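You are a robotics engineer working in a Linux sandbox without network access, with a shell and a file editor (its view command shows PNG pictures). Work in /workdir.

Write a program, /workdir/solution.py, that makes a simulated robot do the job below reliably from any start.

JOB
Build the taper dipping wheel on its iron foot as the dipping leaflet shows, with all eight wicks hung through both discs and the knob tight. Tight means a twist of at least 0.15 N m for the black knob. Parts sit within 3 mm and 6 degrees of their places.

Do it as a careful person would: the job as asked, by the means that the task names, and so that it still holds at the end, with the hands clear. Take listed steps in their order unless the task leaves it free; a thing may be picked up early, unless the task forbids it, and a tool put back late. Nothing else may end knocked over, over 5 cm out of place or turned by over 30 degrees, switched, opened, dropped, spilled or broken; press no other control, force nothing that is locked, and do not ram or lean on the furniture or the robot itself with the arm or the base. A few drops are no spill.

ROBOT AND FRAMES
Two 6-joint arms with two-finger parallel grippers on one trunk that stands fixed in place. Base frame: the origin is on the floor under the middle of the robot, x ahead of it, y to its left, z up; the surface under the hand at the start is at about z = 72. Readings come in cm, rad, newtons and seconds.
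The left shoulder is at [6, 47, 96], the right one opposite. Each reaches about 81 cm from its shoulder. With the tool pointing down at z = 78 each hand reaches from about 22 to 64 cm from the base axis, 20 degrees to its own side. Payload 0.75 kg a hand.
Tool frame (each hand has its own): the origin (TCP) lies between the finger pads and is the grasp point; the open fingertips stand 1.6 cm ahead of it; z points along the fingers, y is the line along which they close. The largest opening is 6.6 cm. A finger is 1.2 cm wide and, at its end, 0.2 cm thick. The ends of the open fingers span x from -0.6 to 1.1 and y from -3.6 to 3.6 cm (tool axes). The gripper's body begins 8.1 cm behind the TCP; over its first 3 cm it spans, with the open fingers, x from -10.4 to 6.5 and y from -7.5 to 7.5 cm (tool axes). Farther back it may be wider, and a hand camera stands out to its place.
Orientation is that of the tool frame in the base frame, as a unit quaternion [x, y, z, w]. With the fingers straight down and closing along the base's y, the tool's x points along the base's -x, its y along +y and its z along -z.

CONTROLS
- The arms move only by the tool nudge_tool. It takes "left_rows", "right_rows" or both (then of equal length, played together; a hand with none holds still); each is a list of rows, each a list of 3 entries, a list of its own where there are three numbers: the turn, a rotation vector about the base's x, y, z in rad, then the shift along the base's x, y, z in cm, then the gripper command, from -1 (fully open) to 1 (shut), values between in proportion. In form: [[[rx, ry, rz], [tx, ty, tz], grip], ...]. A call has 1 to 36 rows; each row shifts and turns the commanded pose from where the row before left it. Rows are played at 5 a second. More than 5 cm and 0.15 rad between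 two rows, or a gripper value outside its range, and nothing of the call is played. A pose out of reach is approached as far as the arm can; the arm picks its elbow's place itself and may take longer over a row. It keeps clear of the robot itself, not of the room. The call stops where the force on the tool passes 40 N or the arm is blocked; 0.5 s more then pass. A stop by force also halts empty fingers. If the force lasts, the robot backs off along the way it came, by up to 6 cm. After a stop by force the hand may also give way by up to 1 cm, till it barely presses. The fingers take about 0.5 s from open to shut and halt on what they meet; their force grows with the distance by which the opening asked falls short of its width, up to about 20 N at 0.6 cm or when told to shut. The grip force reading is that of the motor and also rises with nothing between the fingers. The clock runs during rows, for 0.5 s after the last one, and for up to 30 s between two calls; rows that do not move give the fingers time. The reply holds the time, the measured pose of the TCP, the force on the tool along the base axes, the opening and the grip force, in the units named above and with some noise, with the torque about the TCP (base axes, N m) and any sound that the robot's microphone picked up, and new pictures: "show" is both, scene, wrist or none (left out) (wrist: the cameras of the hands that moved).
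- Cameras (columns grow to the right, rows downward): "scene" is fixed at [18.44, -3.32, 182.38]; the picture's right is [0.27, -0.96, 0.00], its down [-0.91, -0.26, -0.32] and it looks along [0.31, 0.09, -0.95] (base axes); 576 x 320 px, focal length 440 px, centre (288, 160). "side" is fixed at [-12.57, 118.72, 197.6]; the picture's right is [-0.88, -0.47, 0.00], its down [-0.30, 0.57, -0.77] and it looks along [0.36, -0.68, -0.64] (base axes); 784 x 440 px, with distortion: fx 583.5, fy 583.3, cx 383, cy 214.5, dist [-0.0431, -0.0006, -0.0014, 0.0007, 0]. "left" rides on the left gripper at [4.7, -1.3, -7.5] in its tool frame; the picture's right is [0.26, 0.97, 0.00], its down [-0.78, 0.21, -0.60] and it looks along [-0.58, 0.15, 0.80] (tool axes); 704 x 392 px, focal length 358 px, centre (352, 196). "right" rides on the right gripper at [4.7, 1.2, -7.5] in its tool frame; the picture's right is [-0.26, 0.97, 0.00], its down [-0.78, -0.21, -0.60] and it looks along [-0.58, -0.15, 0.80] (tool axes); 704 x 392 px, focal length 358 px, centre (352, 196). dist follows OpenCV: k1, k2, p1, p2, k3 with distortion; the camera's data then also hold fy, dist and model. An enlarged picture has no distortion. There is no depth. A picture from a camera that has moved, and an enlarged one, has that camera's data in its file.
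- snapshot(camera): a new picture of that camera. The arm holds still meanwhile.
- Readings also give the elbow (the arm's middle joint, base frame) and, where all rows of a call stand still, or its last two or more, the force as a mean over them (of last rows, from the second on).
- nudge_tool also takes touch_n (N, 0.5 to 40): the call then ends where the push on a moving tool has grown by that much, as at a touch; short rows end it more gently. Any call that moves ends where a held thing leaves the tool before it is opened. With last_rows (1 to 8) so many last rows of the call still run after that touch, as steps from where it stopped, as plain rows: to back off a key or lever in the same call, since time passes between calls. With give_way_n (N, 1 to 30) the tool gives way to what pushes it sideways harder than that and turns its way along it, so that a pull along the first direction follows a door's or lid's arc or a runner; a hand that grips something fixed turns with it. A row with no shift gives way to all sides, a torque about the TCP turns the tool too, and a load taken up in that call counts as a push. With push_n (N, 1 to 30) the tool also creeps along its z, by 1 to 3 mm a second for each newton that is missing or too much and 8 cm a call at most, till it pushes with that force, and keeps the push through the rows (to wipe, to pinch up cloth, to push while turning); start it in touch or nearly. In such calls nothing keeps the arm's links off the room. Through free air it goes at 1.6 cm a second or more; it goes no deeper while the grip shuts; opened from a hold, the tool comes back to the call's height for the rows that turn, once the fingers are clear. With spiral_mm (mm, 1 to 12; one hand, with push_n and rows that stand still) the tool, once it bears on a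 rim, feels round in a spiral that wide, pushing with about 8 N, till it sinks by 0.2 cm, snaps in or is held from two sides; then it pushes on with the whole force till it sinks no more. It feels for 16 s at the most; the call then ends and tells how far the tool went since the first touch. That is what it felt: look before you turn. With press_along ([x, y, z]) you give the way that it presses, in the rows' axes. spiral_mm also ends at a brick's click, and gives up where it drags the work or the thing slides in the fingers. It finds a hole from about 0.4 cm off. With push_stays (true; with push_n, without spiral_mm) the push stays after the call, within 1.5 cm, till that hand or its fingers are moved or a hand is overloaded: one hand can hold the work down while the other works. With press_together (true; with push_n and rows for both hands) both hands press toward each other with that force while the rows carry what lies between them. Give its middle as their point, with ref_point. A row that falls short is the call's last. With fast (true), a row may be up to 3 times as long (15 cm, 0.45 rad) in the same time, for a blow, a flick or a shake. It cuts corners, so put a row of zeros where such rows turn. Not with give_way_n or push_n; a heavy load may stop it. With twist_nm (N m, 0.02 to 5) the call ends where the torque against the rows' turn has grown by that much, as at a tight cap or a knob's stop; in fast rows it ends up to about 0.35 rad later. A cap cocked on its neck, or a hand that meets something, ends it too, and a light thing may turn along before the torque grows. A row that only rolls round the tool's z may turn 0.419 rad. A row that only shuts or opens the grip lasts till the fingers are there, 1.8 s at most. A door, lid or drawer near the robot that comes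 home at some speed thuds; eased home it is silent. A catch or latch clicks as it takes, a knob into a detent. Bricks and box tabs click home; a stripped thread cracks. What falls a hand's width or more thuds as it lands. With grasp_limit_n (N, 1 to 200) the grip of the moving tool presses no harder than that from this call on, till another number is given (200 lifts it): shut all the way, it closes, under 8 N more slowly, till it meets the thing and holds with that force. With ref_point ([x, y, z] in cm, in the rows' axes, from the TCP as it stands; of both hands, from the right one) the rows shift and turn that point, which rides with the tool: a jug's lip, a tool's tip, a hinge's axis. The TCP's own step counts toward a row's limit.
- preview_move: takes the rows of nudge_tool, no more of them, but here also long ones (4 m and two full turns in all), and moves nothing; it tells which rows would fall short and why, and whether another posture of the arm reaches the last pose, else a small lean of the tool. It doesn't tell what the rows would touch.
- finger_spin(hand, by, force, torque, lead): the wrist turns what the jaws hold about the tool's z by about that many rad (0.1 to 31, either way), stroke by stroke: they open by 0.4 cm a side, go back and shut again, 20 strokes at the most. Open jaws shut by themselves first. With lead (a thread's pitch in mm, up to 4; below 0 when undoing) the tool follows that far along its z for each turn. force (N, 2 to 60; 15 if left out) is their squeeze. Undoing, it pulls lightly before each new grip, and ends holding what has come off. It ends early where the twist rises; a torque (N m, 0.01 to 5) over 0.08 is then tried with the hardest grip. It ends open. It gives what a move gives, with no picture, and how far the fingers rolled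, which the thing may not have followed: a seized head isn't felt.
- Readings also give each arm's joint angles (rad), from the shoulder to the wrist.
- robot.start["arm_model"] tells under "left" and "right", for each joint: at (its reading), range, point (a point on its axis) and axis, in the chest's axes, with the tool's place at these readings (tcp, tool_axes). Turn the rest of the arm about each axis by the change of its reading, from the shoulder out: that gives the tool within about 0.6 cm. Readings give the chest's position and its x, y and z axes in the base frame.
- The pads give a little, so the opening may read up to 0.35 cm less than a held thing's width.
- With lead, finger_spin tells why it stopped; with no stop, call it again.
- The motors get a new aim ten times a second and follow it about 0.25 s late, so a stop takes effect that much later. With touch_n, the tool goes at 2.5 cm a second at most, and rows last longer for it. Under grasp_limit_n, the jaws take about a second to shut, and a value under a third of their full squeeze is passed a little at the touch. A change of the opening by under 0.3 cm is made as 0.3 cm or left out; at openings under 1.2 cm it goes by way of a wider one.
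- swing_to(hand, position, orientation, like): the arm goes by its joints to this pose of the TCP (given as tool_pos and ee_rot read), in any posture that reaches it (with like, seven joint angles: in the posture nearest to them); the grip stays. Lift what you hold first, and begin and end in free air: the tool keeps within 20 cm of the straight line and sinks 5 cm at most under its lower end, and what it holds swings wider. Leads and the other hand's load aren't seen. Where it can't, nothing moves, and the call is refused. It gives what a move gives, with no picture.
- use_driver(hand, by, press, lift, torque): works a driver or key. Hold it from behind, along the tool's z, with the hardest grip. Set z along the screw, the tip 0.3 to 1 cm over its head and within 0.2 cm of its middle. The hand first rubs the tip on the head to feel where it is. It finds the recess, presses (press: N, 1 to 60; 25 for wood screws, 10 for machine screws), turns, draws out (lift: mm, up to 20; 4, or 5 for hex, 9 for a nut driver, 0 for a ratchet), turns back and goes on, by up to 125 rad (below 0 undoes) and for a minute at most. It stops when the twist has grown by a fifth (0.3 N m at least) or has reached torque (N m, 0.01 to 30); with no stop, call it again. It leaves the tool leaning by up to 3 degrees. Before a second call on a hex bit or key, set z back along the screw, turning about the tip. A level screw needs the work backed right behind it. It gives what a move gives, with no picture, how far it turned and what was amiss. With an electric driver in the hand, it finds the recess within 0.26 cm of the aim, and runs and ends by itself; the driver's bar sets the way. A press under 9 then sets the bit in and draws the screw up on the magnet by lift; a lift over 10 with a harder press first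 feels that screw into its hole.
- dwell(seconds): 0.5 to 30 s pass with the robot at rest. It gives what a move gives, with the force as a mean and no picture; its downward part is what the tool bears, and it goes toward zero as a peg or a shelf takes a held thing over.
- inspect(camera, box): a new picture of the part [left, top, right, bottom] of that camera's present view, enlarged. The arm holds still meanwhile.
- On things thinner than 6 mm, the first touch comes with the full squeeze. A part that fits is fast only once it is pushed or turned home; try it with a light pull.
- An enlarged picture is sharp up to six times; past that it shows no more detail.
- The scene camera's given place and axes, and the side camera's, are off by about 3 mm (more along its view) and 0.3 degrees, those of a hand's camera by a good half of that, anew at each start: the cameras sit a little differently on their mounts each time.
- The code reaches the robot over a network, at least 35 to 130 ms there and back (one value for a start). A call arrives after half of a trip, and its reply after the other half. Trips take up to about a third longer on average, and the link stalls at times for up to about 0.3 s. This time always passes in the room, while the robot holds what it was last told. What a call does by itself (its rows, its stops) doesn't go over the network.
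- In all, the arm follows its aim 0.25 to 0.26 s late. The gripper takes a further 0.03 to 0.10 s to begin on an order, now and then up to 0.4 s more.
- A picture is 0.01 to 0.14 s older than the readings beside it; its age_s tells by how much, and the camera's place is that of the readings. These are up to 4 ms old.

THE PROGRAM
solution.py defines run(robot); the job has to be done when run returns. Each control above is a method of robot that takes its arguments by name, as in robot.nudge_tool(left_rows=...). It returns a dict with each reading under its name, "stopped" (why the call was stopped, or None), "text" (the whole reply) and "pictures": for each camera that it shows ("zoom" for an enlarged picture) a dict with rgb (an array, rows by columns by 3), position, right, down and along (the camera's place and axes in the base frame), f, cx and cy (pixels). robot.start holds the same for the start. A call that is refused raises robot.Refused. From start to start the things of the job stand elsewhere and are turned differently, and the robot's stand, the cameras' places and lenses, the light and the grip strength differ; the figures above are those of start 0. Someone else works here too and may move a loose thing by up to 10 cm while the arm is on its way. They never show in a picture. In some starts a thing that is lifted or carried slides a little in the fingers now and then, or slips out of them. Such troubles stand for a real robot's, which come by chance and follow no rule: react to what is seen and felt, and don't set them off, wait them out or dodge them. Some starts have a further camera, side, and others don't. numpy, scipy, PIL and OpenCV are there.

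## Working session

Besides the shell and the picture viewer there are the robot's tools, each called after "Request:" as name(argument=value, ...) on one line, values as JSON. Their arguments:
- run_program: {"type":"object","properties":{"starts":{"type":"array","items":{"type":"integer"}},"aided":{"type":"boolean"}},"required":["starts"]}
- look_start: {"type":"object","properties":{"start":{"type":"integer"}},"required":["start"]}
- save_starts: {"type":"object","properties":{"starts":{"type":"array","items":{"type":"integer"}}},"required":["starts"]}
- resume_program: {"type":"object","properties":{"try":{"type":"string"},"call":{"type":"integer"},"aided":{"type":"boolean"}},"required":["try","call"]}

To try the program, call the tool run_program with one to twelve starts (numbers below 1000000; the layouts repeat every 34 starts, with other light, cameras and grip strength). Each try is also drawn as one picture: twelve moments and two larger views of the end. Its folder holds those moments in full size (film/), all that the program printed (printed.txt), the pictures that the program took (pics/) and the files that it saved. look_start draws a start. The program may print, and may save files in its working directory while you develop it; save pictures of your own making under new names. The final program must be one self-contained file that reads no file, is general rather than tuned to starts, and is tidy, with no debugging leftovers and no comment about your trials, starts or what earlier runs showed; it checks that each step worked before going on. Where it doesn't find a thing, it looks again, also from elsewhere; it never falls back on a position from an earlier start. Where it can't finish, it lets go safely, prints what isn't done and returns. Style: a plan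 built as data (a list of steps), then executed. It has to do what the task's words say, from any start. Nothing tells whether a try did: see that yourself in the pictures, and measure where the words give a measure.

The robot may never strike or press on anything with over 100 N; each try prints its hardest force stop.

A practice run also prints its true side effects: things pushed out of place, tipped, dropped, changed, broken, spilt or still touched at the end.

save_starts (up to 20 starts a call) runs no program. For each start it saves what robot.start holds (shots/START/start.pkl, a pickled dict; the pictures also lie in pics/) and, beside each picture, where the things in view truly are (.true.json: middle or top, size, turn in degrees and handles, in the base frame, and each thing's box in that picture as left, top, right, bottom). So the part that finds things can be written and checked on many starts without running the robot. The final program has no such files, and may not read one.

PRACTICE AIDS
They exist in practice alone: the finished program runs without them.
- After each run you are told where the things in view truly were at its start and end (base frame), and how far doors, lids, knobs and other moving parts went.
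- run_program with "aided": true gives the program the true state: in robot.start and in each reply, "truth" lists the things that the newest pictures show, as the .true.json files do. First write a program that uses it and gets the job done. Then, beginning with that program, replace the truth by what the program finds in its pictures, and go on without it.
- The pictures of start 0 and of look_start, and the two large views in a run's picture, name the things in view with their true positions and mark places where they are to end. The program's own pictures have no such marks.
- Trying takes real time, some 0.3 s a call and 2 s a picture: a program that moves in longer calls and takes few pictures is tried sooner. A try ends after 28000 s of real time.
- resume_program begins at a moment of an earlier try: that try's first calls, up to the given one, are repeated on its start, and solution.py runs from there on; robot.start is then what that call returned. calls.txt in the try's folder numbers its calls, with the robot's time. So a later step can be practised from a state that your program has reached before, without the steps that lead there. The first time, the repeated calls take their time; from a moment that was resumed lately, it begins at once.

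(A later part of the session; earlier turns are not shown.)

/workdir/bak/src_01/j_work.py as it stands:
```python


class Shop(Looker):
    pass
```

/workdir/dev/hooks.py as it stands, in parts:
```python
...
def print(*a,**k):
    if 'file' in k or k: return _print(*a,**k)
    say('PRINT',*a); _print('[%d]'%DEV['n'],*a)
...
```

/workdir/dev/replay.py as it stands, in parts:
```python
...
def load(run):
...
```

```bash
cd /workdir && cat src/j_work.py src/k_knob.py src/l_job.py src/m_plan.py
```

```text
# ---------------------------------------------------------------- picking and placing

SPINS = 24
SPIN = 2 * np.pi / SPINS
LEANS = DEG * np.array([-90, -75, -60, -45, -30, -15, 0, 10, 20, 28, 35, 42, 50, 58, 66, 75, 90])
ALL_LEANS = DEG * np.arange(-150, 151, 15)
STANDOFF, STRADDLE, RELEASE = 6.0, 1.5, 0.9


@dataclass(frozen=True, eq=False)
class Seat:
    """A pose on a base part, or on the table.  What goes there starts to slide in at the height `entry` over it."""
    base: str
    pose: np.ndarray
    entry: float
    hover: float  # at this height it is well clear of the base
    play: np.ndarray = None  # how loosely it sits
    gap: float = 0.15  # how far off centre it still finds its way in
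    drops: tuple = (0.0,)  # the heights at which it may be let go
    threaded: bool = False


@dataclass
class Way:
    """How a part is taken to its seat: the hand, its pose on the part, the part's turn and its last drop."""
    hand: Hand
    grasp: np.ndarray
    turn: float
    drop: float
    cost: float


def grasp_pose(kind, lean):
    """The tool's pose in a part's frame that pinches its axis."""
    depth = ((FINGERTIPS - PINCH) @ [np.sin(lean), 0, np.cos(lean)]).max()
    return shift(z=kind.ledge + depth) @ turn_y(np.pi - lean) @ shift(*-PINCH)


def backed(tool, distance):
    return tool @ shift(z=-distance)


def around(point, reach):
    return point + reach * np.r_[np.eye(3), -np.eye(3)]


def held_doubt(part):
    """How far a part may have shifted and swung about the point where it is pinched."""
    pinch = carry(inverse(part.grip), PINCH)
    lever = np.block([[np.eye(3), np.zeros((3, 3))], [np.cross(-pinch, np.eye(3)), np.eye(3)]])
    return lever @ spread(0.04, 0.12) @ lever.T


class Shop(Looker):
    """Takes parts to their seats."""

    def effort(self, hand, tools):
        postures = [hand.aim(tool) for tool in tools]
        return max(map(strain, postures)) if all(map(within_range, postures)) else np.inf

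    def can_take(self, hand, part, tool):
        floor, width = min(carry(part.pose, part.shape.skin)[:, 2].min(), TABLE + MAT) - 0.2, part.kind.width
        return all(self.clearance(hand, hand.aim(backed(tool, back)), opening, floor=floor, arms=False) > 0
                   for back, opening in ((0, width + STRADDLE), (2.5, width + STRADDLE), (STANDOFF, OPEN)))

    def can_leave(self, hand, part, tool):
        width = part.kind.width
        checks = [(backed(tool, back), width + RELEASE) for back in (0, 1.5, 3.5)] + [
            (backed(tool, STANDOFF), OPEN), (raised(tool, 1.5), width), (raised(tool, 3), width)]
        return all(self.clearance(hand, hand.aim(at), opening, [part], floor=TABLE - 0.2, arms=False) > 0
                   for at, opening in checks)

    def choose(self, part, seat, leans=LEANS):
        """The easiest way to take a part, unless it is held, and to put it on a seat with one grip; or None."""
        kind, options, quarter = part.kind, [], SPINS // 4
        fit = quarter if kind.square and seat.base else 1

        def grasp(lean, spin):
            return turn_z(spin * SPIN) @ (inverse(part.grip) if part.holder else grasp_pose(kind, lean))

        for hand, lean in [(part.holder, 0.0)] if part.holder else itertools.product(self.hands, leans):
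            taking = {0: 0.0} if part.holder else {
                spin: self.effort(hand, [tool, backed(tool, STANDOFF), raised(tool, part.lift)])
                for spin in range(0, SPINS, quarter if kind.flat else 1) for tool in [part.pose @ grasp(lean, spin)]}
            taking = {spin: cost for spin, cost in taking.items() if cost < np.inf}
            leaving = np.array([self.effort(hand, [self.place(seat, h) @ grasp(lean, heading) for h in (0, seat.hover)])
                                for heading in range(SPINS if taking else 0)])
            if seat.threaded:
                leaving = leaving + sum(np.minimum(np.roll(leaving, k), 1.5) for k in range(-4, 5)) / 2
            options += [(cost + 1.5 * leaving[heading] + 0.3 * drop + 0.4 * (lean - 0.6) ** 2, hand, lean, spin, heading, drop)
                        for heading in np.flatnonzero(leaving < np.inf) for spin, cost in taking.items()
                        for drop in seat.drops if (heading - spin) % fit == 0]
        takes = functools.cache(lambda hand, lean, spin: self.can_take(hand, part, part.pose @ grasp(lean, spin)))
        leaves = functools.cache(lambda hand, lean, heading, drop: self.can_leave(
            hand, part, self.place(seat, drop) @ grasp(lean, heading)))
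        for cost, hand, lean, spin, heading, drop in sorted(options, key=lambda option: option[0]):
            if (part.holder or takes(hand, lean, spin)) and leaves(hand, lean, heading, drop):
                return Way(hand, grasp(lean, spin), (heading - spin) * SPIN, drop, cost)
        return None

    def take(self, part, way):
        hand, width = way.hand, part.kind.width
        self.make_room(hand, [hand.aim(raised(part.pose @ way.grasp, height)) for height in (0, part.lift)])
        self.travel(hand, hand.aim(backed(part.pose @ way.grasp, STANDOFF)), OPEN)
        self.shake(self.root(part))
        if part not in self.look(hand.eye, self.stack(self.root(part)), around(carry(part.pose @ way.grasp, PINCH), 3.0)):
            raise Trouble(f"the {part.name} is not where it was")
        goal = part.pose @ way.grasp
        self.move(hand, hand.line(backed(goal, 1.5)), 0.5, width + STRADDLE)
        self.move(hand, hand.line(goal), 0.3)
        self.settle(hand, goal, carry(goal, PINCH), 0.1)
        self.jaws(hand, 0)
        if abs(hand.opening - width + 0.15) > 0.4:
            raise Trouble(f"the fingers missed the {part.name}")
        grip = inverse(hand.tool) @ part.pose
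        part.grip = shift(y=-carry(grip, carry(way.grasp, PINCH))[1]) @ grip
        part.holder, part.seat, hand.load = hand, None, part
        part.follow()
        self.belief.reset(part, held_doubt(part))
        self.move(hand, hand.line(raised(hand.tool, part.lift)), 0.35)

    def doubt(self, part, base):
        """The deviation across its axis of a held part's lower end from a base."""
        point = part.pose[:3, 3]
        rows = sum(sign * np.c_[np.cross(point - p.pose[:3, 3], np.eye(3)), np.eye(3)] @ self.belief.rows(p.links())
                   for sign, p in ((1, part), (-1, base)))[:2]
        return np.sqrt(np.linalg.eigvalsh(rows @ self.belief.cov @ rows.T)[-1])

    def glance(self, part, seat):
        """The other hand looks at a held part and its seat.  Returns the parts that it saw."""
        eye, base = self.other(part.holder).eye, self.named[seat.base]
        points = np.vstack([carry(part.pose, part.shape.corners), around(self.place(seat, seat.entry)[:3, 3], 4.0)])
        view = self.picture(eye, points, 1.2)
        seen = self.study(eye, view, [part] + self.stack(self.root(base)))
        if part not in seen and view.edges(part, self.blockers(eye))[:, 7].sum() > 30:
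            pinch = part.holder.tool @ shift(*PINCH)
            swings = [pinch @ turn_y(angle * DEG) @ inverse(pinch) @ part.pose for angle in sorted(range(-36, 37, 6), key=abs)]
            if self.likeliest(eye, view, part, swings, spread(0.06, (0.7, 0.3, 0.7)), 1.5):
                seen.append(part)
        return seen

    def sight(self, part, seat, way):
        """Has the other hand look from several sides till it is sure how a held part lies to its seat."""
        watcher, base, azimuths, good = self.other(way.hand), self.named[seat.base], [], 0
        seated = self.place(seat, 0, way.turn) @ inverse(part.grip)
        below = [body for tool in (seated, backed(seated, STANDOFF)) for body in way.hand.bodies(way.hand.aim(tool))]
        middle = (part.middle + self.place(seat, seat.entry)[:3, 3]) / 2
        self.shake(self.root(base))
        for _ in range(5):
            avoid = azimuths or [np.arctan2(*(middle - watcher.linkage.base)[1::-1])]
            if not self.watch(watcher, middle, [part, base], avoid=avoid, shun=below):
                break
            azimuths.append(np.arctan2(*watcher.eye.lens().pose[1::-1, 2]))
            good += {part, base} <= set(self.glance(part, seat))
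            if good > 1 and self.doubt(part, base) < 0.3 * seat.gap:
                return
        raise Trouble(f"the {part.name} cannot be seen over its seat")

    def offset(self, part, seat):
        """How high a part is over its seat, and how far its axis passes from the seat's mouth."""
        mouth = carry(inverse(part.pose), self.place(seat, seat.entry)[:3, 3])
        return carry(inverse(self.place(seat)), part.pose[:3, 3])[2], np.hypot(*mouth[:2])

    def slide(self, part, seat, way, start, end):
        """Lowers a held part along its seat in short stretches.  Returns whether nothing held it up."""
        hand, heights = way.hand, np.linspace(start, end, int(abs(start - end) / 2.5) + 2)
        tools = [self.place(seat, height, way.turn) @ inverse(part.grip) for height in heights]
        for height, last, goal in zip(heights[1:], tools, tools[1:]):
            path = hand.paced(hand.line(goal, last), 0.15)
            if self.play(hand, list(path) + [path[-1]], free=False) or self.offset(part, seat)[0] > height + 0.5:
                return False
        return True

    def line_up(self, part, seat, way):
        """Holds a part just over the mouth of its seat."""
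        self.sight(part, seat, way)
        for height, tolerance in ((seat.hover, 0.5), (seat.entry + 0.35, 0.55 * seat.gap)):
            aim = self.place(seat, height, way.turn)
            self.settle(way.hand, aim @ inverse(part.grip), aim[:3, 3], tolerance)

    def insert(self, part, seat, way):
        hand, bite = way.hand, max(seat.entry - 1.2, 0)
        self.travel(hand, hand.aim(self.place(seat, seat.hover, way.turn) @ inverse(part.grip)))
        for _ in range(4):
            self.line_up(part, seat, way)
            entered = self.slide(part, seat, way, seat.entry + 0.35, bite)
            self.belief.loosen(part, held_doubt(part) / 4)
            self.shake(self.root(self.named[seat.base]))
            seen = self.glance(part, seat) if entered else []
            if part in seen and len(seen) > 1:
                height, aside = self.offset(part, seat)
                if height < bite + 0.55 and aside < 0.15 + seat.gap and self.slide(part, seat, way, bite, way.drop):
                    return
            self.move(hand, hand.line(raised(hand.tool, seat.hover - self.offset(part, seat)[0])), 0.3)
            self.belief.loosen(part, held_doubt(part))
        raise Trouble(f"the {part.name} does not go in")

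    def let_go(self, hand):
        part = hand.load
        part.holder = hand.load = None
        self.jaws(hand, part.kind.width + RELEASE)
        self.move(hand, hand.line(backed(hand.tool, STANDOFF)), 0.4, OPEN)

    def confirm(self, part, seat, way):
        """Looks whether a part that was let go sits in its seat."""
        self.sit(part, seat, way.turn)
        self.shake(self.root(part))
        near = around(carry(part.pose @ way.grasp, PINCH), 5.0)
        if part not in self.look(way.hand.eye, self.stack(self.root(part)), near) and not self.sees(part):
            raise Trouble(f"the {part.name} is not in its seat")


# ---------------------------------------------------------------- screwing the knob on

PITCH, STROKE = 0.12, 2.1


class Screwer(Shop):
    """Turns the knob down its stud.  The tool leans, so the whole hand swings round the stud, stroke by stroke."""

    def sweep(self, part, seat, way):
        """The first and the last turn of the longest clockwise stroke about a way's turn."""
        def free(turn):
            tool = self.place(seat, 0, turn) @ way.grasp
            return self.effort(way.hand, [tool, raised(tool, seat.hover)]) < 0.8 and self.can_leave(way.hand, part, tool)

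        ends = [way.turn, way.turn]
        for _ in range(int(STROKE / 0.1)):
            for side, step in enumerate((0.1, -0.1)):
                if ends[0] - ends[1] < STROKE and free(ends[side] + step):
                    ends[side] += step
        return ends


# ---------------------------------------------------------------- the steps, and what is done when they go wrong

ATTEMPTS = 8
LOOSE = ("foot", "rack", "red disc", "blue disc", "white keeper", "sleeve", "knob")


class Builder(Shop):
    """Works through the plan."""

    def survey(self):
        """Finds the things, and learns the arms' errors from looking at them."""
        for hand in self.hands:
            self.gauge_fingers(hand, hand.eye.view(self.robot.start["pictures"][hand.side]))
        for hand in self.hands:
            self.park(hand)
        view = self.picture(self.scene)
        self.spot(self.scene, view, self.named["leaflet"])
        for name in LOOSE:
            if not self.spot(self.scene, view, self.named[name]):
                self.find(self.named[name])
            if name == "rack":
                for part, seat in zip([p for p in self.parts if p.name in ("post", "wick")], RACK_SEATS):
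                    part.home = seat
                    self.sit(part, seat)
        for hand in self.hands:
            if self.watch(hand, self.named["foot"].middle, [self.named["foot"]], distance=36, elevations=(55, 45, 65)):
                self.look(hand.eye, [self.named["foot"]])
                self.study(hand.eye, self.picture(hand.eye), [p for p in self.known() if p.name != "wick"])
        for part in map(self.named.get, LOOSE[1:]):
            if not self.sees(part):
                self.find(part)

    def direct(self, part, seat):
        """The way that takes a part to its seat with one grip.  The bore of a lying sleeve is not known well enough."""
        if part.kind.flip is not None and not part.holder and tilt_of(part.pose) > 0.5:
            return None
        return self.choose(part, seat)

    def stand(self, part, seat):
        """A bare place on the table, with the way to it, from which the part can go on to its seat."""
        handy = np.array([36, np.clip(part.middle[1], -20, 12), TABLE])
        spots = []
        for spot in sorted(self.bare_spots(part.shape.ball[1]), key=lambda spot: np.linalg.norm(spot - handy)):
            if len(spots) < 4 and all(np.linalg.norm(spot - other) > 6 for other in spots):
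                spots.append(spot)
        for rest, spot in itertools.product(part.kind.stands, spots):
            stand, now = Seat(None, shift(*spot) @ rest, 0.0, LIFT), (part.pose, part.holder)
            part.pose, part.holder = stand.pose, None
            onward = apart([part], self.known(part)) > 1.5 and self.direct(part, seat)
            part.pose, part.holder = now
            way = onward and self.choose(part, stand, ALL_LEANS)
            if way:
                return stand, way
        return None, None

    def restage(self, part, seat):
        """Puts a part down where it can be gripped better."""
        stand, way = self.stand(part, seat)
        if not way and not part.holder and part.kind.flip is not None:
            self.suppose(part, part.pose @ part.kind.flip, spread(0.03, 0.2))
            stand, way = self.stand(part, seat)
        if not way:
            raise Trouble(f"no grip takes the {part.name} to its seat")
        if not part.holder:
            self.take(part, way)
        self.travel(way.hand, way.hand.aim(self.place(stand, stand.hover, way.turn) @ inverse(part.grip)))
        self.slide(part, stand, way, stand.hover, 0.05)
        self.let_go(way.hand)
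        self.find(part, part.middle)

    def fetch(self, part, seat, afresh):
        """Gets a part into a hand that can put it on its seat."""
        way = None if afresh else self.direct(part, seat)
        for _ in range(2):
            if not way:
                self.restage(part, seat)
                way = self.direct(part, seat)
        if not way:
            raise Trouble(f"no grip takes the {part.name} to its seat")
        if not part.holder:
            self.take(part, way)
        return way

    def withdraw(self, hand):
        if hand.load:
            if self.clearance(hand, hand.q, hand.opening, load=(hand.load, hand.load.grip)) < 0:
                self.move(hand, hand.line(raised(hand.tool, hand.load.lift)), 0.3)
        elif self.clearance(hand, hand.q, OPEN) < 0.3:
            self.jaws(hand, min(hand.opening + RELEASE, OPEN))
            self.move(hand, hand.line(backed(hand.tool, STANDOFF)), 0.4, OPEN)
        else:
            self.jaws(hand, OPEN)

    def lodged(self, part, seat):
        """Looks whether a part is in a seat, or stuck on its way in."""
        base = self.named[seat.base]
        guesses = [self.place(seat, height) for height in np.arange(0, seat.entry + 0.5, 0.6)]
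        for hand in self.free_hands(base.middle):
            self.sit(part, seat)
            if self.watch(hand, part.middle, [part], distance=30, elevations=(40, 30, 50)):
                view = self.picture(hand.eye, np.vstack([carry(guess, part.shape.corners) for guess in guesses]), 2.0)
                part.pose = part.seat = None
                self.study(hand.eye, view, self.stack(self.root(base)))
                if self.likeliest(hand.eye, view, part, guesses, spread(0.04, 0.25), 0.45):
                    height = self.offset(part, seat)[0]
                    part.lift = seat.hover - height
                    if height < 0.3:
                        self.sit(part, seat)
                    return True
        part.pose = part.seat = None
        return False

    def recover(self, part, seat):
        """Clears the hands, and finds out anew where the part and the stacks are."""
        last, hand = part.middle if part.pose is not None else None, part.holder
        if hand and hand.opening < part.kind.width - 0.7:
            part.holder = hand.load = part.pose = None
        for hand in self.hands:
            self.withdraw(hand)
        for base in (self.named["foot"], self.named["rack"]):
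            if not self.sees(base):
                self.find(base, base.middle)
                self.shake(base)
        if part.holder:
            return
        near = [s for s in (seat, part.home) if s and last is not None and np.hypot(*(self.place(s)[:3, 3] - last)[:2]) < 11]
        if not any(self.lodged(part, s) for s in near):
            self.find(part, last)

    def fit(self, name, seat):
        """Puts one part on its seat, whatever happens on the way."""
        part = next(p for p in self.parts if p.name == name and self.root(p).name != "foot")
        for attempt in range(ATTEMPTS):
            try:
                if attempt:
                    self.recover(part, seat)
                if part.seat is not seat:
                    way = self.fetch(part, seat, afresh=part.holder and attempt % 2 == 0)
                    self.insert(part, seat, way)
                    self.let_go(way.hand)
                    self.confirm(part, seat, way)
                return
            except Trouble as trouble:
                print(f"{name}: {trouble}")
        raise Trouble(f"the {name} could not be fitted")


# ---------------------------------------------------------------- the plan

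def on_post(height, radius):
    return Seat("post", shift(z=height), POST_SHOULDER - height, POST_TOP - height + 1.0 + 0.35 * radius,
                spread((0.006, 0.006, 0.025), 0.03))


def in_hole(eighth):
    angle = eighth * np.pi / 4
    return Seat("blue disc", shift(HOLE_CIRCLE * np.cos(angle), HOLE_CIRCLE * np.sin(angle), 0.6 - WICK_SHANK),
                WICK_SHANK, WICK_SHANK + 1.3, spread(0.015, (0.12, 0.12, 0.03)), 0.35, (0.1, 0.8, 1.6))


RACK_SEATS = [Seat("rack", shift(*RACK_POST, MAT + 0.05), 2.0, 3.5, spread((0.012, 0.012, 0.025), 0.04))] + [
    Seat("rack", shift(*hole, RACK_TOP - WICK_SHANK), WICK_SHANK, 11.0, spread(0.01, (0.12, 0.12, 0.04))) for hole in RACK_HOLES]

PLAN = [
    ("post", Seat("foot", shift(z=1.5), 1.95, 3.4, spread((0.012, 0.012, 0.025), 0.03))),
    ("red disc", on_post(3.0, 5.6)),
    ("sleeve", on_post(5.0, 1.4)),
    ("blue disc", on_post(9.6, 5.6)),
    *[("wick", in_hole(eighth)) for eighth in (0, 4, 2, 6, 1, 5, 3, 7)],
    ("white keeper", on_post(11.8, 4.6)),
    ("knob", Seat("post", shift(z=13.5), 1.0, 2.6, spread((0.01, 0.01, 0.1), 0.04), threaded=True)),
]
```

```bash
cd /workdir && cat dev/hooks.py dev/x_k.py dev/x_b.py dev/replay.py dev/lib.py dev/sm.sh build.py dev/ed.py; ls runs; ls runs/014_start4
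```

```text
# ---- DEV HOOKS
import pickle,time,os,sys,traceback
np.set_printoptions(precision=2,suppress=True,linewidth=200)
LOG=dict(calls=[],notes=[],states=[]); TRUTH={}; DEV=dict(shop=None,n=0,draw=True)
TN={'square post':'post','red guide disc':'red disc','blue wick disc':'blue disc','wooden sleeve':'sleeve','white keeper disc':'white keeper','weighted wick':'wick','black knob':'knob','iron foot':'foot','wick rack board':'rack'}
def _strip(r):
    r=dict(r); r['pictures']={k:{a:b for a,b in v.items() if a!='rgb'} for k,v in r.get('pictures',{}).items()}; return r
def _truth(r):
    if r.get('truth'):
        T={}
        for t in r['truth']:
            if t['name'] in TN: T.setdefault(TN[t['name']],[]).append(t)
        TRUTH.clear(); TRUTH.update(T)
def note(*a):
    with open('say.txt','a') as f: print(*a,file=f)
def say(*a): note('[%d %.0fs]'%(DEV['n'],DEV.get('t',0)),*a)
def tell(*a): say(*a); print('[%d]'%DEV['n'],*a,flush=True)
class Spy:
    def __init__(s,robot): s.robot=robot; s.start=robot.start; s.Refused=robot.Refused; LOG['start']=_strip(robot.start); _truth(robot.start)
    def __getattr__(s,name):
        def f(**kw):
            r=getattr(s.robot,name)(**kw); DEV['n']+=1; DEV['t']=r.get('t',DEV.get('t',0)); _truth(r)
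            LOG['calls'].append((name,kw,_strip(r)))
            if r.get('stopped'): say('STOPPED',r['stopped'])
            if 'sound' in r['text'] or 'thud' in r['text'] or 'click' in r['text']: say('SOUND',[l for l in r['text'].splitlines() if 'sound' in l or 'thud' in l or 'click' in l])
            return r
        return f
def truth_err(p):
    if p.name not in TRUTH or p.pose is None: return None
    m=p.middle if p.name!='rack' else carry(p.pose,[0,0,5.42])
    if p.name in('wick','knob'): m=carry(p.pose,[0,0,{'wick':5.25,'knob':1.5}[p.name]])
    t=min(TRUTH[p.name],key=lambda t:np.linalg.norm(m-t['centre']))
    return 'err %s yaw %.1f tilt %.1f/%s'%((m-t['centre']).round(2),wrap(yaw_of(p.pose)/DEG-t['yaw'],90),tilt_of(p.pose)/DEG,t.get('tilt'))
def overlay(view,bodies,others):
    im=np.clip(view.rgb,0,255).astype(np.uint8)[...,::-1].copy()
    for b in bodies:
        t=Trace(view,b,others)
        if len(t.rows)<4: continue
        t.search(0.05); w=t.match(0.015)[1]
        for (u,v),ww in zip(t.pixels,w): cv2.circle(im,(int(u*16),int(v*16)),10,(0,255,0) if ww>.3 else (255,0,255),-1,cv2.LINE_AA,4)
    return im
def dump_state(shop):
    _seats=lambda:RACK_SEATS+[s[-1] for s in PLAN]
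    d=dict(n=DEV['n'],cov=shop.belief.cov.copy(),scene=shop.scene.error.copy(),hands=[],parts=[])
    for h in shop.hands: d['hands'].append(dict(errors=h.errors.copy(),eye=h.eye.error.copy(),mount=h.eye.mount,grip=h.grip,q=h.q.copy(),reading=h.reading.copy(),opening=h.opening,load=shop.parts.index(h.load) if h.load else None,drive={k:np.copy(v) for k,v in vars(h.drive).items() if k!='linkage'}))
    for p in shop.parts: d['parts'].append({k:(np.copy(v) if isinstance(v,np.ndarray) else (_seats().index(v) if k in('seat','home') and v else v)) for k,v in vars(p).items() if k not in('shape','kind','holder','slot')})
    return d
def load_state(shop,d,readings=False):
    shop.belief.cov=d['cov'].copy(); shop.scene.error=d['scene'].copy()
    for p,e in zip(shop.parts,d['parts']): vars(p).update(e); p.holder=None; p.seat=None if e.get('seat') is None else (RACK_SEATS+[s[-1] for s in PLAN])[e['seat']]; p.home=None if e.get('home') is None else RACK_SEATS[e['home']]
    for h,e in zip(shop.hands,d['hands']):
        h.errors=e['errors'].copy(); h.eye.error=e['eye'].copy(); h.eye.mount=e['mount']; h.grip=e['grip']; vars(h.drive).update({k:np.copy(v) for k,v in e['drive'].items()})
        h.load=shop.parts[e['load']] if e['load'] is not None else None
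        if h.load: h.load.holder=h
        if readings: h.q=e['q'].copy(); h.reading=e['reading'].copy(); h.opening=e['opening']
        h.correct(np.zeros(12))
_init=Shop.__init__
def _i(s,*a,**k): _init(s,*a,**k); DEV['shop']=s
Shop.__init__=_i
def shot(view,bodies,others):
    if DEV['draw']:
        DEV['k']=DEV.get('k',0)+1
        cv2.imwrite('v%04d_%03d.jpg'%(DEV['n'],DEV['k']),overlay(view,bodies,others),[1,85])
_study=Shop.study
def _s(s,eye,view,parts,*a,**k):
    parts=list(parts); before={p:p.pose.copy() for p in parts if p.pose is not None}
    LOG['notes'].append(dict(kind='study',n=DEV['n'],eye=eye.name,parts=[s.parts.index(p) for p in parts],state=dump_state(s)))
    r=s.reach(eye,parts) if parts else 0
    t=time.process_time(); got=_study(s,eye,view,parts,*a,**k); others=s.blockers(eye)
    say('study',eye.name,'reach %.2f %.1fs'%(r,time.process_time()-t))
    for p in before:
        n=view.edges(p,others)[:,7].sum(); d=between(before[p],p.pose)
        if n>15 or p in got: note('      %-12s %s share %.2f n %3d moved %s %.1fdeg  %s'%(p.name,'ok ' if p in got else 'NO ',agreement(view,p,others,.03),n,d[3:].round(2),np.linalg.norm(d[:3])/DEG,truth_err(p) or ''))
    shot(view,list(before),others)
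    return got
Shop.study=_s
_rec=Shop.recognise
def _r(s,eye,view,part,place,*a,**k):
    LOG['notes'].append(dict(kind='recognise',n=DEV['n'],eye=eye.name,parts=[s.parts.index(part)],place=place,state=dump_state(s)))
    DEV['trials']=[]; ok=_rec(s,eye,view,part,place,*a,**k)
    say('recognise',eye.name,part.name,place[:2],ok,DEV['trials'],truth_err(part) or '')
    shot(view,[part] if ok else [],s.blockers(eye)); return ok
Shop.recognise=_r
_trial=Shop.trial
def _t(s,*a,**k):
    f=_trial(s,*a,**k); DEV.setdefault('trials',[]).append('%s/%.0f'%(' '.join('%.2f'%v for v in f.shares),f.surprise)); return f
Shop.trial=_t
def rel(s,part,seat,turn):
    m=inverse(s.place(seat,0,turn))@part.pose; return 'rel %s rot %s'%(m[:3,3].round(2),(between(np.eye(4),m)[:3]/DEG).round(1))
def spy(name,after):
    old=getattr(Shop,name)
    def f(s,*a,**k):
        r=old(s,*a,**k); after(s,r,*a,**k); return r
    setattr(Shop,name,f)
spy('choose',lambda s,w,part,seat,*a:say('WAY',part.name,w and '%s lean %.0f drop %.1f'%(w.hand.side,180-tilt_of(w.grasp)/DEG,w.drop)))
spy('take',lambda s,r,part,way:say('took',part.name,way.hand.opening))
spy('sight',lambda s,r,part,seat,way:say('sighted doubt %.3f'%s.doubt(part,s.named[seat.base]),rel(s,part,seat,way.turn)))
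spy('line_up',lambda s,r,part,seat,way:say('lined up',rel(s,part,seat,way.turn)))
spy('glance',lambda s,r,part,seat:say('glance',part in r,len(r),'az %.0f'%(np.arctan2(*s.other(part.holder).eye.lens().pose[1::-1,2])/DEG),'offset',np.array(s.offset(part,seat))))
spy('slide',lambda s,r,part,seat,way,a,b:say('slide to %.2f'%b,r,rel(s,part,seat,way.turn),way.hand.force))
def _c(s,r,part,seat,way): say('CONFIRMED',part.name,rel(s,part,seat,way.turn),truth_err(part) or ''); LOG['states'].append(dump_state(s))
spy('confirm',_c)
_lik=Shop.likeliest
def _l(s,eye,view,part,*a):
    DEV['trials']=[]; ok=_lik(s,eye,view,part,*a)
    if part.holder: say('likeliest',part.name,ok,DEV['trials']); shot(view,[part],s.blockers(eye))
    return ok
Shop.likeliest=_l
_print=print
def print(*a,**k):
    if 'file' in k or k: return _print(*a,**k)
    say('PRINT',*a); _print('[%d]'%DEV['n'],*a)
def resumed(robot,run,n):
    log=pickle.load(open('/workdir/runs/%s/log.pkl'%run,'rb'))
    class F: start=dict(log['start'],pictures={k:dict(p,rgb=np.zeros((320,576,3) if k=='scene' else (392,704,3))) for k,p in log['start']['pictures'].items()})
    shop=Builder(F,new_parts()); load_state(shop,[s for s in log['states'] if s['n']==n][-1],True); shop.robot=robot; DEV['n']=n; DEV['n0']=n; LOG['start']=log['start']; LOG['n0']=n
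    return shop
_play=Shop.play
def _p(s,hand,*a,**k):
    r=_play(s,hand,*a,**k); p=hand.load
    if p and p.name in TRUTH:
        m=carry(p.pose,[0,0,{'wick':5.25,'knob':1.5}[p.name]]) if p.name in('wick','knob') else p.middle
        t=min(TRUTH[p.name],key=lambda t:np.linalg.norm(m-t['centre'])); e=np.r_[m-t['centre'],((t.get('tilt') or 0)-tilt_of(p.pose)/DEG)/10]
        old=DEV.get('held')
        if old and old[0] is p and np.abs(e-old[1]).max()>.3: say('INHAND',p.name,(e-old[1]).round(2))
        DEV['held']=(p,e)
    return r
Shop.play=_p
def logged(run):
    def f(robot):
        try: run(Spy(robot))
        except Exception: say(traceback.format_exc()); _print(traceback.format_exc()[-400:])
        finally:
            say('cpu %.0f'%time.process_time())
            pickle.dump(LOG,open('log.pkl','wb'))
    return f
def run(robot):
    shop=resumed(robot,'013_start4',410); seat=PLAN[-1][1]; part=shop.named['knob']
    way=shop.fetch(part,seat,False); hand=way.hand; w=shop.other(hand)
    first,last=Screwer.sweep(shop,part,seat,way); say('sweep',first/DEG,last/DEG); way.turn=first
    def tool(h,t): return shop.place(seat,h,t)@inverse(part.grip)
    shop.make_room(hand,[hand.aim(tool(1,t)) for t in np.linspace(first,last,5)])
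    shop.travel(hand,hand.aim(tool(seat.hover,first))); shop.line_up(part,seat,way)
    def rep(s):
        r=LOG['calls'][-1][2]; t=TRUTH.get('knob',[{}])[0]; p=TRUTH.get('post',[{}])[0]
        say(s,'h %.2f'%shop.offset(part,seat)[0],'F',r.get(hand.side+'_wrist_force'),'M',r.get(hand.side+'_moment'),'w',hand.opening,'knob',t.get('centre'),t.get('yaw'),t.get('tilt'),'post',p.get('centre'),p.get('yaw'),p.get('tilt'))
    h=1.35
    for n in (1.0,.7,.45):
        shop.slide(part,seat,way,h,n); h=n; rep('down %.2f'%n)
    shop.belief.loosen(part,held_doubt(part)/4); shop.glance(part,seat); LOG['states'].append(dump_state(shop))
    shop.park(w); LOG['states'].append(dump_state(shop))
    h=shop.offset(part,seat)[0]; grip=part.grip.copy()
    T=lambda h,t: shop.place(seat,h,t)@inverse(grip)
    hand.load=part.holder=None
    ts=np.linspace(first,last,int((first-last)/.1)+1)
    for k in range(3):
        for seg in np.array_split(ts,3):
            shop.play(hand,[hand.aim(T(h-.3,t)) for t in seg]+[hand.aim(T(h-.3,seg[-1]))]*2,free=False); rep('turn %.0f'%(seg[-1]/DEG))
        shop.jaws(hand,4.6); rep('open')
        shop.move(hand,[hand.aim(T(h,t)) for t in ts[::-1]],.8); rep('back')
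        shop.jaws(hand,0); rep('shut')
    shop.jaws(hand,4.6); LOG['states'].append(dump_state(shop)); LOG['knob']=dict(grip=grip,first=first,last=last,h=h,side=hand.side)
    shop.picture(hand.eye)
def run(robot):
    shop=Builder(robot,new_parts()); shop.survey()
    for name,seat in PLAN[:-1]: shop.fit(name,seat)
    tell('done')
exec(open('/workdir/dev/lib.py').read())
import json,re
_h=open('/workdir/dev/hooks.py').read()
exec(_h[_h.index('def dump_state'):_h.index('_init=Shop')]); exec(_h[_h.index('TN='):_h.index('def _strip')])
exec(_h[_h.index('def truth_err'):_h.index('def dump_state')]); TRUTH={}; DEV=dict(n=0)
def load(run):
    d='/workdir/runs/'+run; log=pickle.load(open(d+'/log.pkl','rb'))
    files=sorted((f for f in os.listdir(d+'/pics') if f.endswith('.png') and not f.startswith('000_')),key=lambda f:int(f.split('_')[0]))
    for k,p in log['start']['pictures'].items(): p['file']=d+'/pics/000_%s.png'%k
    i=0
    for c in log['calls']:
        for k,p in c[2]['pictures'].items():
            p['file']=d+'/pics/'+files[i]; i+=1
    TRUTH.clear()
    for t in log['start'].get('truth') or []:
        if t['name'] in TN: TRUTH.setdefault(TN[t['name']],[]).append(t)
    return log
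def pic(p): return dict(p,rgb=cv2.imread(p['file'])[...,::-1].copy())
class Fake:
    def __init__(s,log): s.start=dict(log['start'],pictures={k:dict(p,rgb=np.zeros((320,576,3) if k=='scene' else (392,704,3))) for k,p in log['start']['pictures'].items()})
def at(log,note,shop=None):
    """shop in the note's state, eye, view"""
    if shop is None: shop=Shop(Fake(log),new_parts()); load_state(shop,note['state'],True)
    else:
        for h in shop.hands: h.read(([log['start']]+[c[2] for c in log['calls'][:note['n']] if h.side+'_ee_rot' in c[2]])[-1])
    eye=dict(left=shop.left.eye,right=shop.right.eye,scene=shop.scene)[note['eye']] if 'eye' in note else None
    ps=log['calls'][note['n']-1][2]['pictures']
    return shop,eye,(eye.view(pic(list(ps.values())[0])) if ps and eye else None)
import glob,pickle,sys,os
for _f in sorted(glob.glob('/workdir/src/*.py')):
    exec(compile(open(_f).read(),_f,'exec'),globals())
np.set_printoptions(precision=3,suppress=True,linewidth=200)
def campose(p): 
    U,_,V=np.linalg.svd(np.array([p['right'],p['down'],p['along']]).T); return pose(U@V,p['position'])
def draw(view,bodies,others=(),k=1,path=None,crop=None):
    im=cv2.resize(np.clip(view.rgb,0,255).astype(np.uint8)[...,::-1],None,fx=k,fy=k,interpolation=cv2.INTER_CUBIC).copy()
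    for b in bodies:
        t=Trace(view,b,list(bodies)+list(others))
        if len(t.rows)<4: continue
        t.search(0.05); w=t.match(0.015)[1]
        for (u,v),ww in zip(t.pixels,w):
            cv2.circle(im,(int(((u+.5)*k-.5)*16),int(((v+.5)*k-.5)*16)),12,(0,255,0) if ww>.3 else (255,0,255),-1,cv2.LINE_AA,4)
    if crop is not None: im=im[int(crop[1]*k):int(crop[3]*k),int(crop[0]*k):int(crop[2]*k)]
    if path: cv2.imwrite(path,im)
    return im
def grid(ims,cols,path,w=704):
    h=int(w*392/704); out=[]
    for im in ims:
        s=min(w/im.shape[1],h/im.shape[0]); im=cv2.resize(im,None,fx=s,fy=s,interpolation=cv2.INTER_AREA if s<1 else cv2.INTER_CUBIC)
        c=np.zeros((h,w,3),np.uint8); c[:min(h,im.shape[0]),:min(w,im.shape[1])]=im[:h,:w]; out.append(c)
    while len(out)%cols: out.append(out[0]*0)
    cv2.imwrite(path,np.vstack([np.hstack(out[i:i+cols]) for i in range(0,len(out),cols)]))
def scatter(x,y,c=None,lim=None,size=(600,700),step=None,r=1):
    x,y=np.asarray(x),np.asarray(y); lim=lim or (x.min(),x.max(),y.min(),y.max()); im=np.full(size+(3,),(255,200,200),np.uint8)
    X=lambda v:((np.asarray(v)-lim[0])/(lim[1]-lim[0])*size[1]).astype(int); Y=lambda v:((lim[3]-np.asarray(v))/(lim[3]-lim[2])*size[0]).astype(int)
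    for i,(a,b) in enumerate(zip(X(x),Y(y))): cv2.circle(im,(int(a),int(b)),r,(0,0,0) if c is None else tuple(float(v) for v in c[i][::-1]),-1)
    if step:
        for v in np.arange(np.ceil(lim[0]/step[0]),lim[1]/step[0])*step[0]: im[::4,min(X(v),size[1]-1)]=0; cv2.putText(im,'%.3g'%v,(int(X(v)),size[0]-3),0,.4,(0,0,0))
        for v in np.arange(np.ceil(lim[2]/step[1]),lim[3]/step[1])*step[1]: im[min(Y(v),size[0]-1),::4]=0; cv2.putText(im,'%.3g'%v,(2,int(Y(v))),0,.4,(0,0,0))
    return im
#!/bin/bash
# sm.sh RUN [pattern]: short summary of a try
grep -E "${2:-WAY|PRINT|STOPPED|SOUND|CONFIRMED|likeliest|Error|Trouble|recognise.*(left|right)|False}" /workdir/runs/$1/say.txt | cut -c1-${3:-170}
"""build.py [dev MAIN.py | final]"""
import sys,glob
src=''.join(open(f).read() for f in sorted(glob.glob('/workdir/src/*.py')))
if sys.argv[1]=='dev':
    src+='\n\n'+open('/workdir/dev/hooks.py').read()
    for f in sys.argv[2:]: src+='\n\n'+open(f).read()
    src+='\n\nrun=logged(run)\n'
open('/workdir/solution.py','w').write(src)
compile(src,'solution.py','exec'); print(len(src.splitlines()),'lines')
def sub(f,a,b,c=1):
    f='/workdir/'+f
    s=open(f).read(); assert s.count(a)>=1,(f,a); open(f,'w').write(s.replace(a,b) if c==0 else s.replace(a,b,c))
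def cut(f,a,b,new):
    """replace from marker a up to (not including) marker b"""
    f='/workdir/'+f
    s=open(f).read(); i=s.index(a); j=len(s) if b is None else s.index(b,i+1); open(f,'w').write(s[:i]+new+s[j:])
002_start0
003_start0
004_start0
005_start0
005_start14
005_start4
006_start8
007_start1
007_start2
008_start0
008_start10
008_start11
008_start12
008_start13
008_start15
008_start3
008_start4
008_start5
008_start6
008_start7
008_start9
009_start0
009_start12
009_start15
009_start18
009_start19
009_start2
009_start3
009_start7
010_start1
010_start4
010_start7
011_start1
011_start4
011_start7
012_start1
012_start4
012_start7
013_start0
013_start12
013_start4
013_start7
014_start4
calls.txt
film
film.png
log.pkl
pics
printed.txt
say.txt
solution.py
v0412_001.jpg
v0421_002.jpg
v0423_003.jpg
v0425_004.jpg
v0431_005.jpg
```

```bash
cd /workdir && cat runs/014_start4/say.txt | cut -c1-260 | tail -50; tail -20 runs/014_start4/calls.txt | cut -c1-200; python3 - <<'E'
import pickle
l=pickle.load(open('/workdir/runs/014_start4/log.pkl','rb'))
print([s['n'] for s in l['states']], len(l['calls']))
print(l['calls'][-3][2]['text'])
print([t for t in l['calls'][-1][2]['truth'] if 'knob' in t['name'] or 'post' in t['name'] or 'foot' in t['name']])
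E
```

```text
[421 880s] study right reach 0.87 0.2s
      knob         ok  share 0.84 n 117 moved [-0.02 -0.02 -0.01] 2.3deg  err [-0.23 -0.05 -0.01] yaw -42.6 tilt 2.2/3
      post         NO  share 0.52 n  16 moved [ 0.01 -0.02  0.01] 0.6deg  err [-0.19 -0.17 -0.03] yaw -0.4 tilt 0.5/0
      blue disc    ok  share 0.94 n  66 moved [ 0.01 -0.09 -0.01] 1.6deg  err [-0.19 -0.18  0.01] yaw 0.9 tilt 0.6/0
      white keeper ok  share 0.84 n 376 moved [ 0.03 -0.17  0.02] 1.2deg  err [-0.17 -0.24  0.09] yaw -0.6 tilt 0.4/0
[421 880s] glance True 3 az 109 offset [2.37 0.31]
[423 887s] study right reach 0.80 0.2s
      knob         ok  share 0.82 n 118 moved [-0.   -0.13  0.07] 0.5deg  err [-0.23 -0.23  0.02] yaw -42.4 tilt 2.0/3
      post         ok  share 0.65 n  16 moved [-0.02 -0.06  0.  ] 0.3deg  err [-0.22 -0.2  -0.03] yaw -0.5 tilt 0.3/0
      blue disc    ok  share 0.86 n  71 moved [-0.03 -0.03 -0.01] 0.4deg  err [-0.22 -0.21 -0.  ] yaw 0.7 tilt 0.3/0
      white keeper ok  share 0.82 n 447 moved [-0.04 -0.02 -0.02] 0.2deg  err [-0.21 -0.26  0.07] yaw -0.5 tilt 0.3/0
[423 887s] glance True 4 az 34 offset [2.4  0.17]
[425 890s] study right reach 0.78 0.2s
      knob         ok  share 0.85 n 144 moved [-0.03  0.01  0.  ] 0.3deg  err [-0.26 -0.22  0.02] yaw -42.4 tilt 2.0/3
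      post         ok  share 0.75 n  16 moved [-0.03 -0.    0.  ] 0.1deg  err [-0.25 -0.2  -0.03] yaw -0.6 tilt 0.2/0
      blue disc    ok  share 0.82 n  60 moved [-0.03  0.   -0.  ] 0.3deg  err [-0.25 -0.2  -0.01] yaw 0.5 tilt 0.2/0
      white keeper ok  share 0.85 n 448 moved [-0.03  0.01 -0.  ] 0.1deg  err [-0.25 -0.25  0.07] yaw -0.6 tilt 0.3/0
[425 890s] glance True 4 az 4 offset [2.4  0.18]
[425 890s] sighted doubt 0.031 rel [-0.2   0.06  2.4 ] rot [ 0.9 -1.7 -0.1]
[427 892s] lined up rel [ 0.01 -0.01  1.3 ] rot [-0.1  0.  -0.2]
[428 894s] slide to 1.00 True rel [-0.06  0.05  0.72] rot [ 0.3  0.5 -0.1] [-4.2  5.8  0.1]
[428 894s] down 1.00 h 0.72 F [-4.2, 5.8, 0.1] M [0.08, 0.02, 0.03] w 3.17 knob [47.0, 0.0, 89.2] 24.0 1 post [47.0, 0.0, 80.8] -180.0 0
[429 895s] slide to 0.70 True rel [-0.02 -0.04  0.59] rot [ 0.1  0.4 -0.1] [ 10.1 -15.7  -0.5]
[429 895s] down 0.70 h 0.59 F [10.1, -15.7, -0.5] M [0.13, 0.27, 0.12] w 3.17 knob [47.0, 0.0, 89.1] 24.0 0 post [47.0, 0.0, 80.8] -180.0 0
[430 896s] slide to 0.45 True rel [-0.02 -0.04  0.58] rot [ 0.1  0.2 -0.2] [  9.3 -15.3   0.8]
[430 896s] down 0.45 h 0.58 F [9.3, -15.3, 0.8] M [0.23, 0.41, 0.1] w 3.17 knob [47.0, 0.0, 89.1] 24.0 0 post [47.0, 0.0, 80.8] 180.0 0
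[431 896s] study right reach 0.77 0.2s
      knob         ok  share 0.83 n 147 moved [-0.04  0.02 -0.01] 0.5deg  err [-0.29 -0.24 -0.  ] yaw -42.5 tilt 0.8/0
      blue disc    ok  share 0.78 n  59 moved [-0.02  0.01  0.  ] 0.1deg  err [-0.27 -0.2  -0.01] yaw 0.5 tilt 0.3/0
      white keeper ok  share 0.74 n 394 moved [-0.02  0.02 -0.  ] 0.1deg  err [-0.27 -0.23  0.07] yaw -0.6 tilt 0.3/0
[431 896s] glance True 3 az 4 offset [0.58 0.05]
[433 904s] turn 32 h 0.58 F [7.1, -10.3, 1.3] M [0.42, 0.2, 0.04] w 3.17 knob [47.1, 0.0, 89.1] -16.0 0 post [47.1, 0.0, 80.8] 179.0 0
[434 906s] turn -8 h 0.58 F [-8.4, 7.5, 2.3] M [0.04, -0.12, 0.05] w 3.17 knob [47.1, -0.1, 89.1] -55.0 1 post [47.1, -0.1, 80.8] 178.0 1
[435 908s] turn -48 h 0.58 F [-11.3, 7.7, 1.8] M [-0.12, -0.08, 0.14] w 3.17 knob [47.0, -0.2, 89.0] -96.0 1 post [47.0, -0.1, 80.8] 178.0 1
[436 910s] open h 0.58 F [-5.4, 2.6, 1.0] M [-0.13, 0.0, 0.04] w 4.57 knob [47.0, 0.0, 89.0] -95.0 0 post [47.0, 0.0, 80.8] 178.0 0
[437 916s] back h 0.58 F [-4.9, 9.8, -0.4] M [-0.14, 0.08, -0.08] w 4.57 knob [47.0, 0.0, 89.0] -95.0 0 post [47.0, 0.0, 80.8] 178.0 0
[438 917s] shut h 0.58 F [-6.1, 9.9, 1.2] M [-0.09, -0.14, -0.1] w 3.17 knob [47.0, -0.2, 89.0] -96.0 1 post [47.0, -0.1, 80.8] 178.0 1
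[439 920s] turn 32 h 0.58 F [7.7, -10.6, 0.3] M [0.19, 0.09, 0.05] w 3.17 knob [46.9, -0.1, 89.0] -135.0 0 post [47.0, 0.0, 80.8] 177.0 0
[440 922s] turn -8 h 0.58 F [-8.2, 5.8, 2.1] M [0.03, 0.02, 0.07] w 3.17 knob [47.0, 0.0, 89.0] -175.0 0 post [47.0, 0.0, 80.8] 177.0 0
[441 924s] turn -48 h 0.58 F [-12.4, 9.7, 2.4] M [0.08, 0.09, 0.14] w 3.17 knob [47.0, 0.0, 89.0] 144.0 0 post [47.0, 0.0, 80.8] 177.0 0
[442 926s] open h 0.58 F [2.0, -1.5, 2.2] M [0.12, 0.12, -0.14] w 4.57 knob [47.0, 0.0, 89.0] 145.0 0 post [47.0, 0.0, 80.8] 177.0 0
[443 932s] back h 0.58 F [-5.4, 8.7, 0.5] M [-0.06, -0.01, -0.02] w 4.57 knob [47.0, 0.0, 89.0] 145.0 0 post [47.0, 0.0, 80.8] 177.0 0
[444 933s] shut h 0.58 F [3.9, -6.3, 4.1] M [0.17, 0.24, 0.12] w 3.18 knob [47.0, -0.1, 89.0] 145.0 0 post [47.0, 0.0, 80.8] 177.0 0
[445 936s] turn 32 h 0.58 F [6.4, -9.8, -0.1] M [0.15, 0.08, 0.03] w 3.18 knob [47.0, -0.1, 89.0] 105.0 0 post [47.0, 0.0, 80.8] 177.0 0
[446 938s] turn -8 h 0.58 F [-8.8, 6.4, 1.5] M [0.02, -0.1, 0.08] w 3.18 knob [47.0, 0.0, 89.0] 64.0 0 post [47.0, 0.0, 80.8] 177.0 0
[447 940s] turn -48 h 0.58 F [-12.0, 7.7, 0.8] M [-0.08, -0.05, 0.15] w 3.18 knob [46.9, -0.1, 89.0] 25.0 1 post [47.0, 0.0, 80.8] 177.0 1
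[448 942s] open h 0.58 F [-11.8, 8.4, -0.2] M [-0.08, -0.17, 0.17] w 4.58 knob [47.0, 0.0, 89.0] 25.0 0 post [47.0, 0.0, 80.8] 177.0 0
[449 948s] back h 0.58 F [-2.1, 3.0, 1.1] M [0.13, 0.13, 0.08] w 4.58 knob [47.0, 0.0, 89.0] 25.0 0 post [47.0, 0.0, 80.8] 177.0 0
[450 949s] shut h 0.58 F [-5.7, 9.8, 0.4] M [-0.1, -0.25, -0.11] w 3.17 knob [47.0, 0.0, 89.0] 24.0 0 post [47.0, 0.0, 80.8] 177.0 0
[452 950s] cpu 9
433 903.7 s nudge_tool
434 906.1 s nudge_tool
435 908.5 s nudge_tool
436 909.9 s nudge_tool
437 915.6 s nudge_tool
438 917.0 s nudge_tool
439 919.6 s nudge_tool
440 922.0 s nudge_tool
441 924.4 s nudge_tool
442 925.8 s nudge_tool
443 931.6 s nudge_tool
444 933.0 s nudge_tool
445 935.6 s nudge_tool
446 938.0 s nudge_tool
447 940.4 s nudge_tool
448 941.7 s nudge_tool
449 947.5 s nudge_tool
450 948.9 s nudge_tool
451 950.3 s nudge_tool
452 950.4 s snapshot
[431, 432, 451] 42
t: 948.9
left_tool_pos: [46.91, 0.79, 90.3]
left_ee_rot: [-0.096, 0.96, 0.042, 0.26]
left_wrist_force: [-5.7, 9.8, 0.4]
left_mean force: [-1.03, 1.72, 2.58]
left_moment: [-0.1, -0.25, -0.11]
left_gripper_width: 3.17
left_grasp_force: 33.3
left_joint angles: [1.004, 0.953, 0.0, 0.653, -0.515, 1.388, 1.26]
left_elbow: [21.0, 23.49, 108.49]
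right_tool_pos: [36.39, -35.41, 104.39]
right_ee_rot: [-0.167, 0.971, 0.042, 0.167]
right_wrist_force: [0.3, 0.1, 2.8]
right_mean force: [0.37, 0.79, 2.82]
right_moment: [-0.11, 0.15, 0.02]
right_gripper_width: 6.6
right_grasp_force: 0.2
right_joint angles: [0.351, -0.33, 0.0, 2.005, 0.026, 1.121, 0.0]
right_elbow: [2.2, -48.39, 126.32]
left joints allow a turn about the tool's z of: [4.189, -1.745]
chest position: [0.02, -0.01, 96.01]
chest axes: [[1.0, 0.0, 0.0], [0.0, 1.0, 0.0], [0.0, 0.0, 1.0]]
[{'name': 'square post', 'centre': [47.0, 0.0, 80.8], 'size': [2.8, 2.8, 14.5], 'yaw': 177.0, 'tilt': 0, 'foot_top_z': [73.5, 88.0]}, {'name': 'black knob', 'centre': [47.0, 0.0, 89.0], 'size': [3.4, 3.4, 3.0], 'yaw': 24.0, 'tilt': 0, 'foot_top_z': [87.5, 90.5]}, {'name': 'iron foot', 'centre': [47.0, 0.0, 73.7], 'size': [14.0, 14.0, 3.5], 'yaw': -90.0, 'tilt': 0, 'foot_top_z': [72.0, 75.5]}]
```

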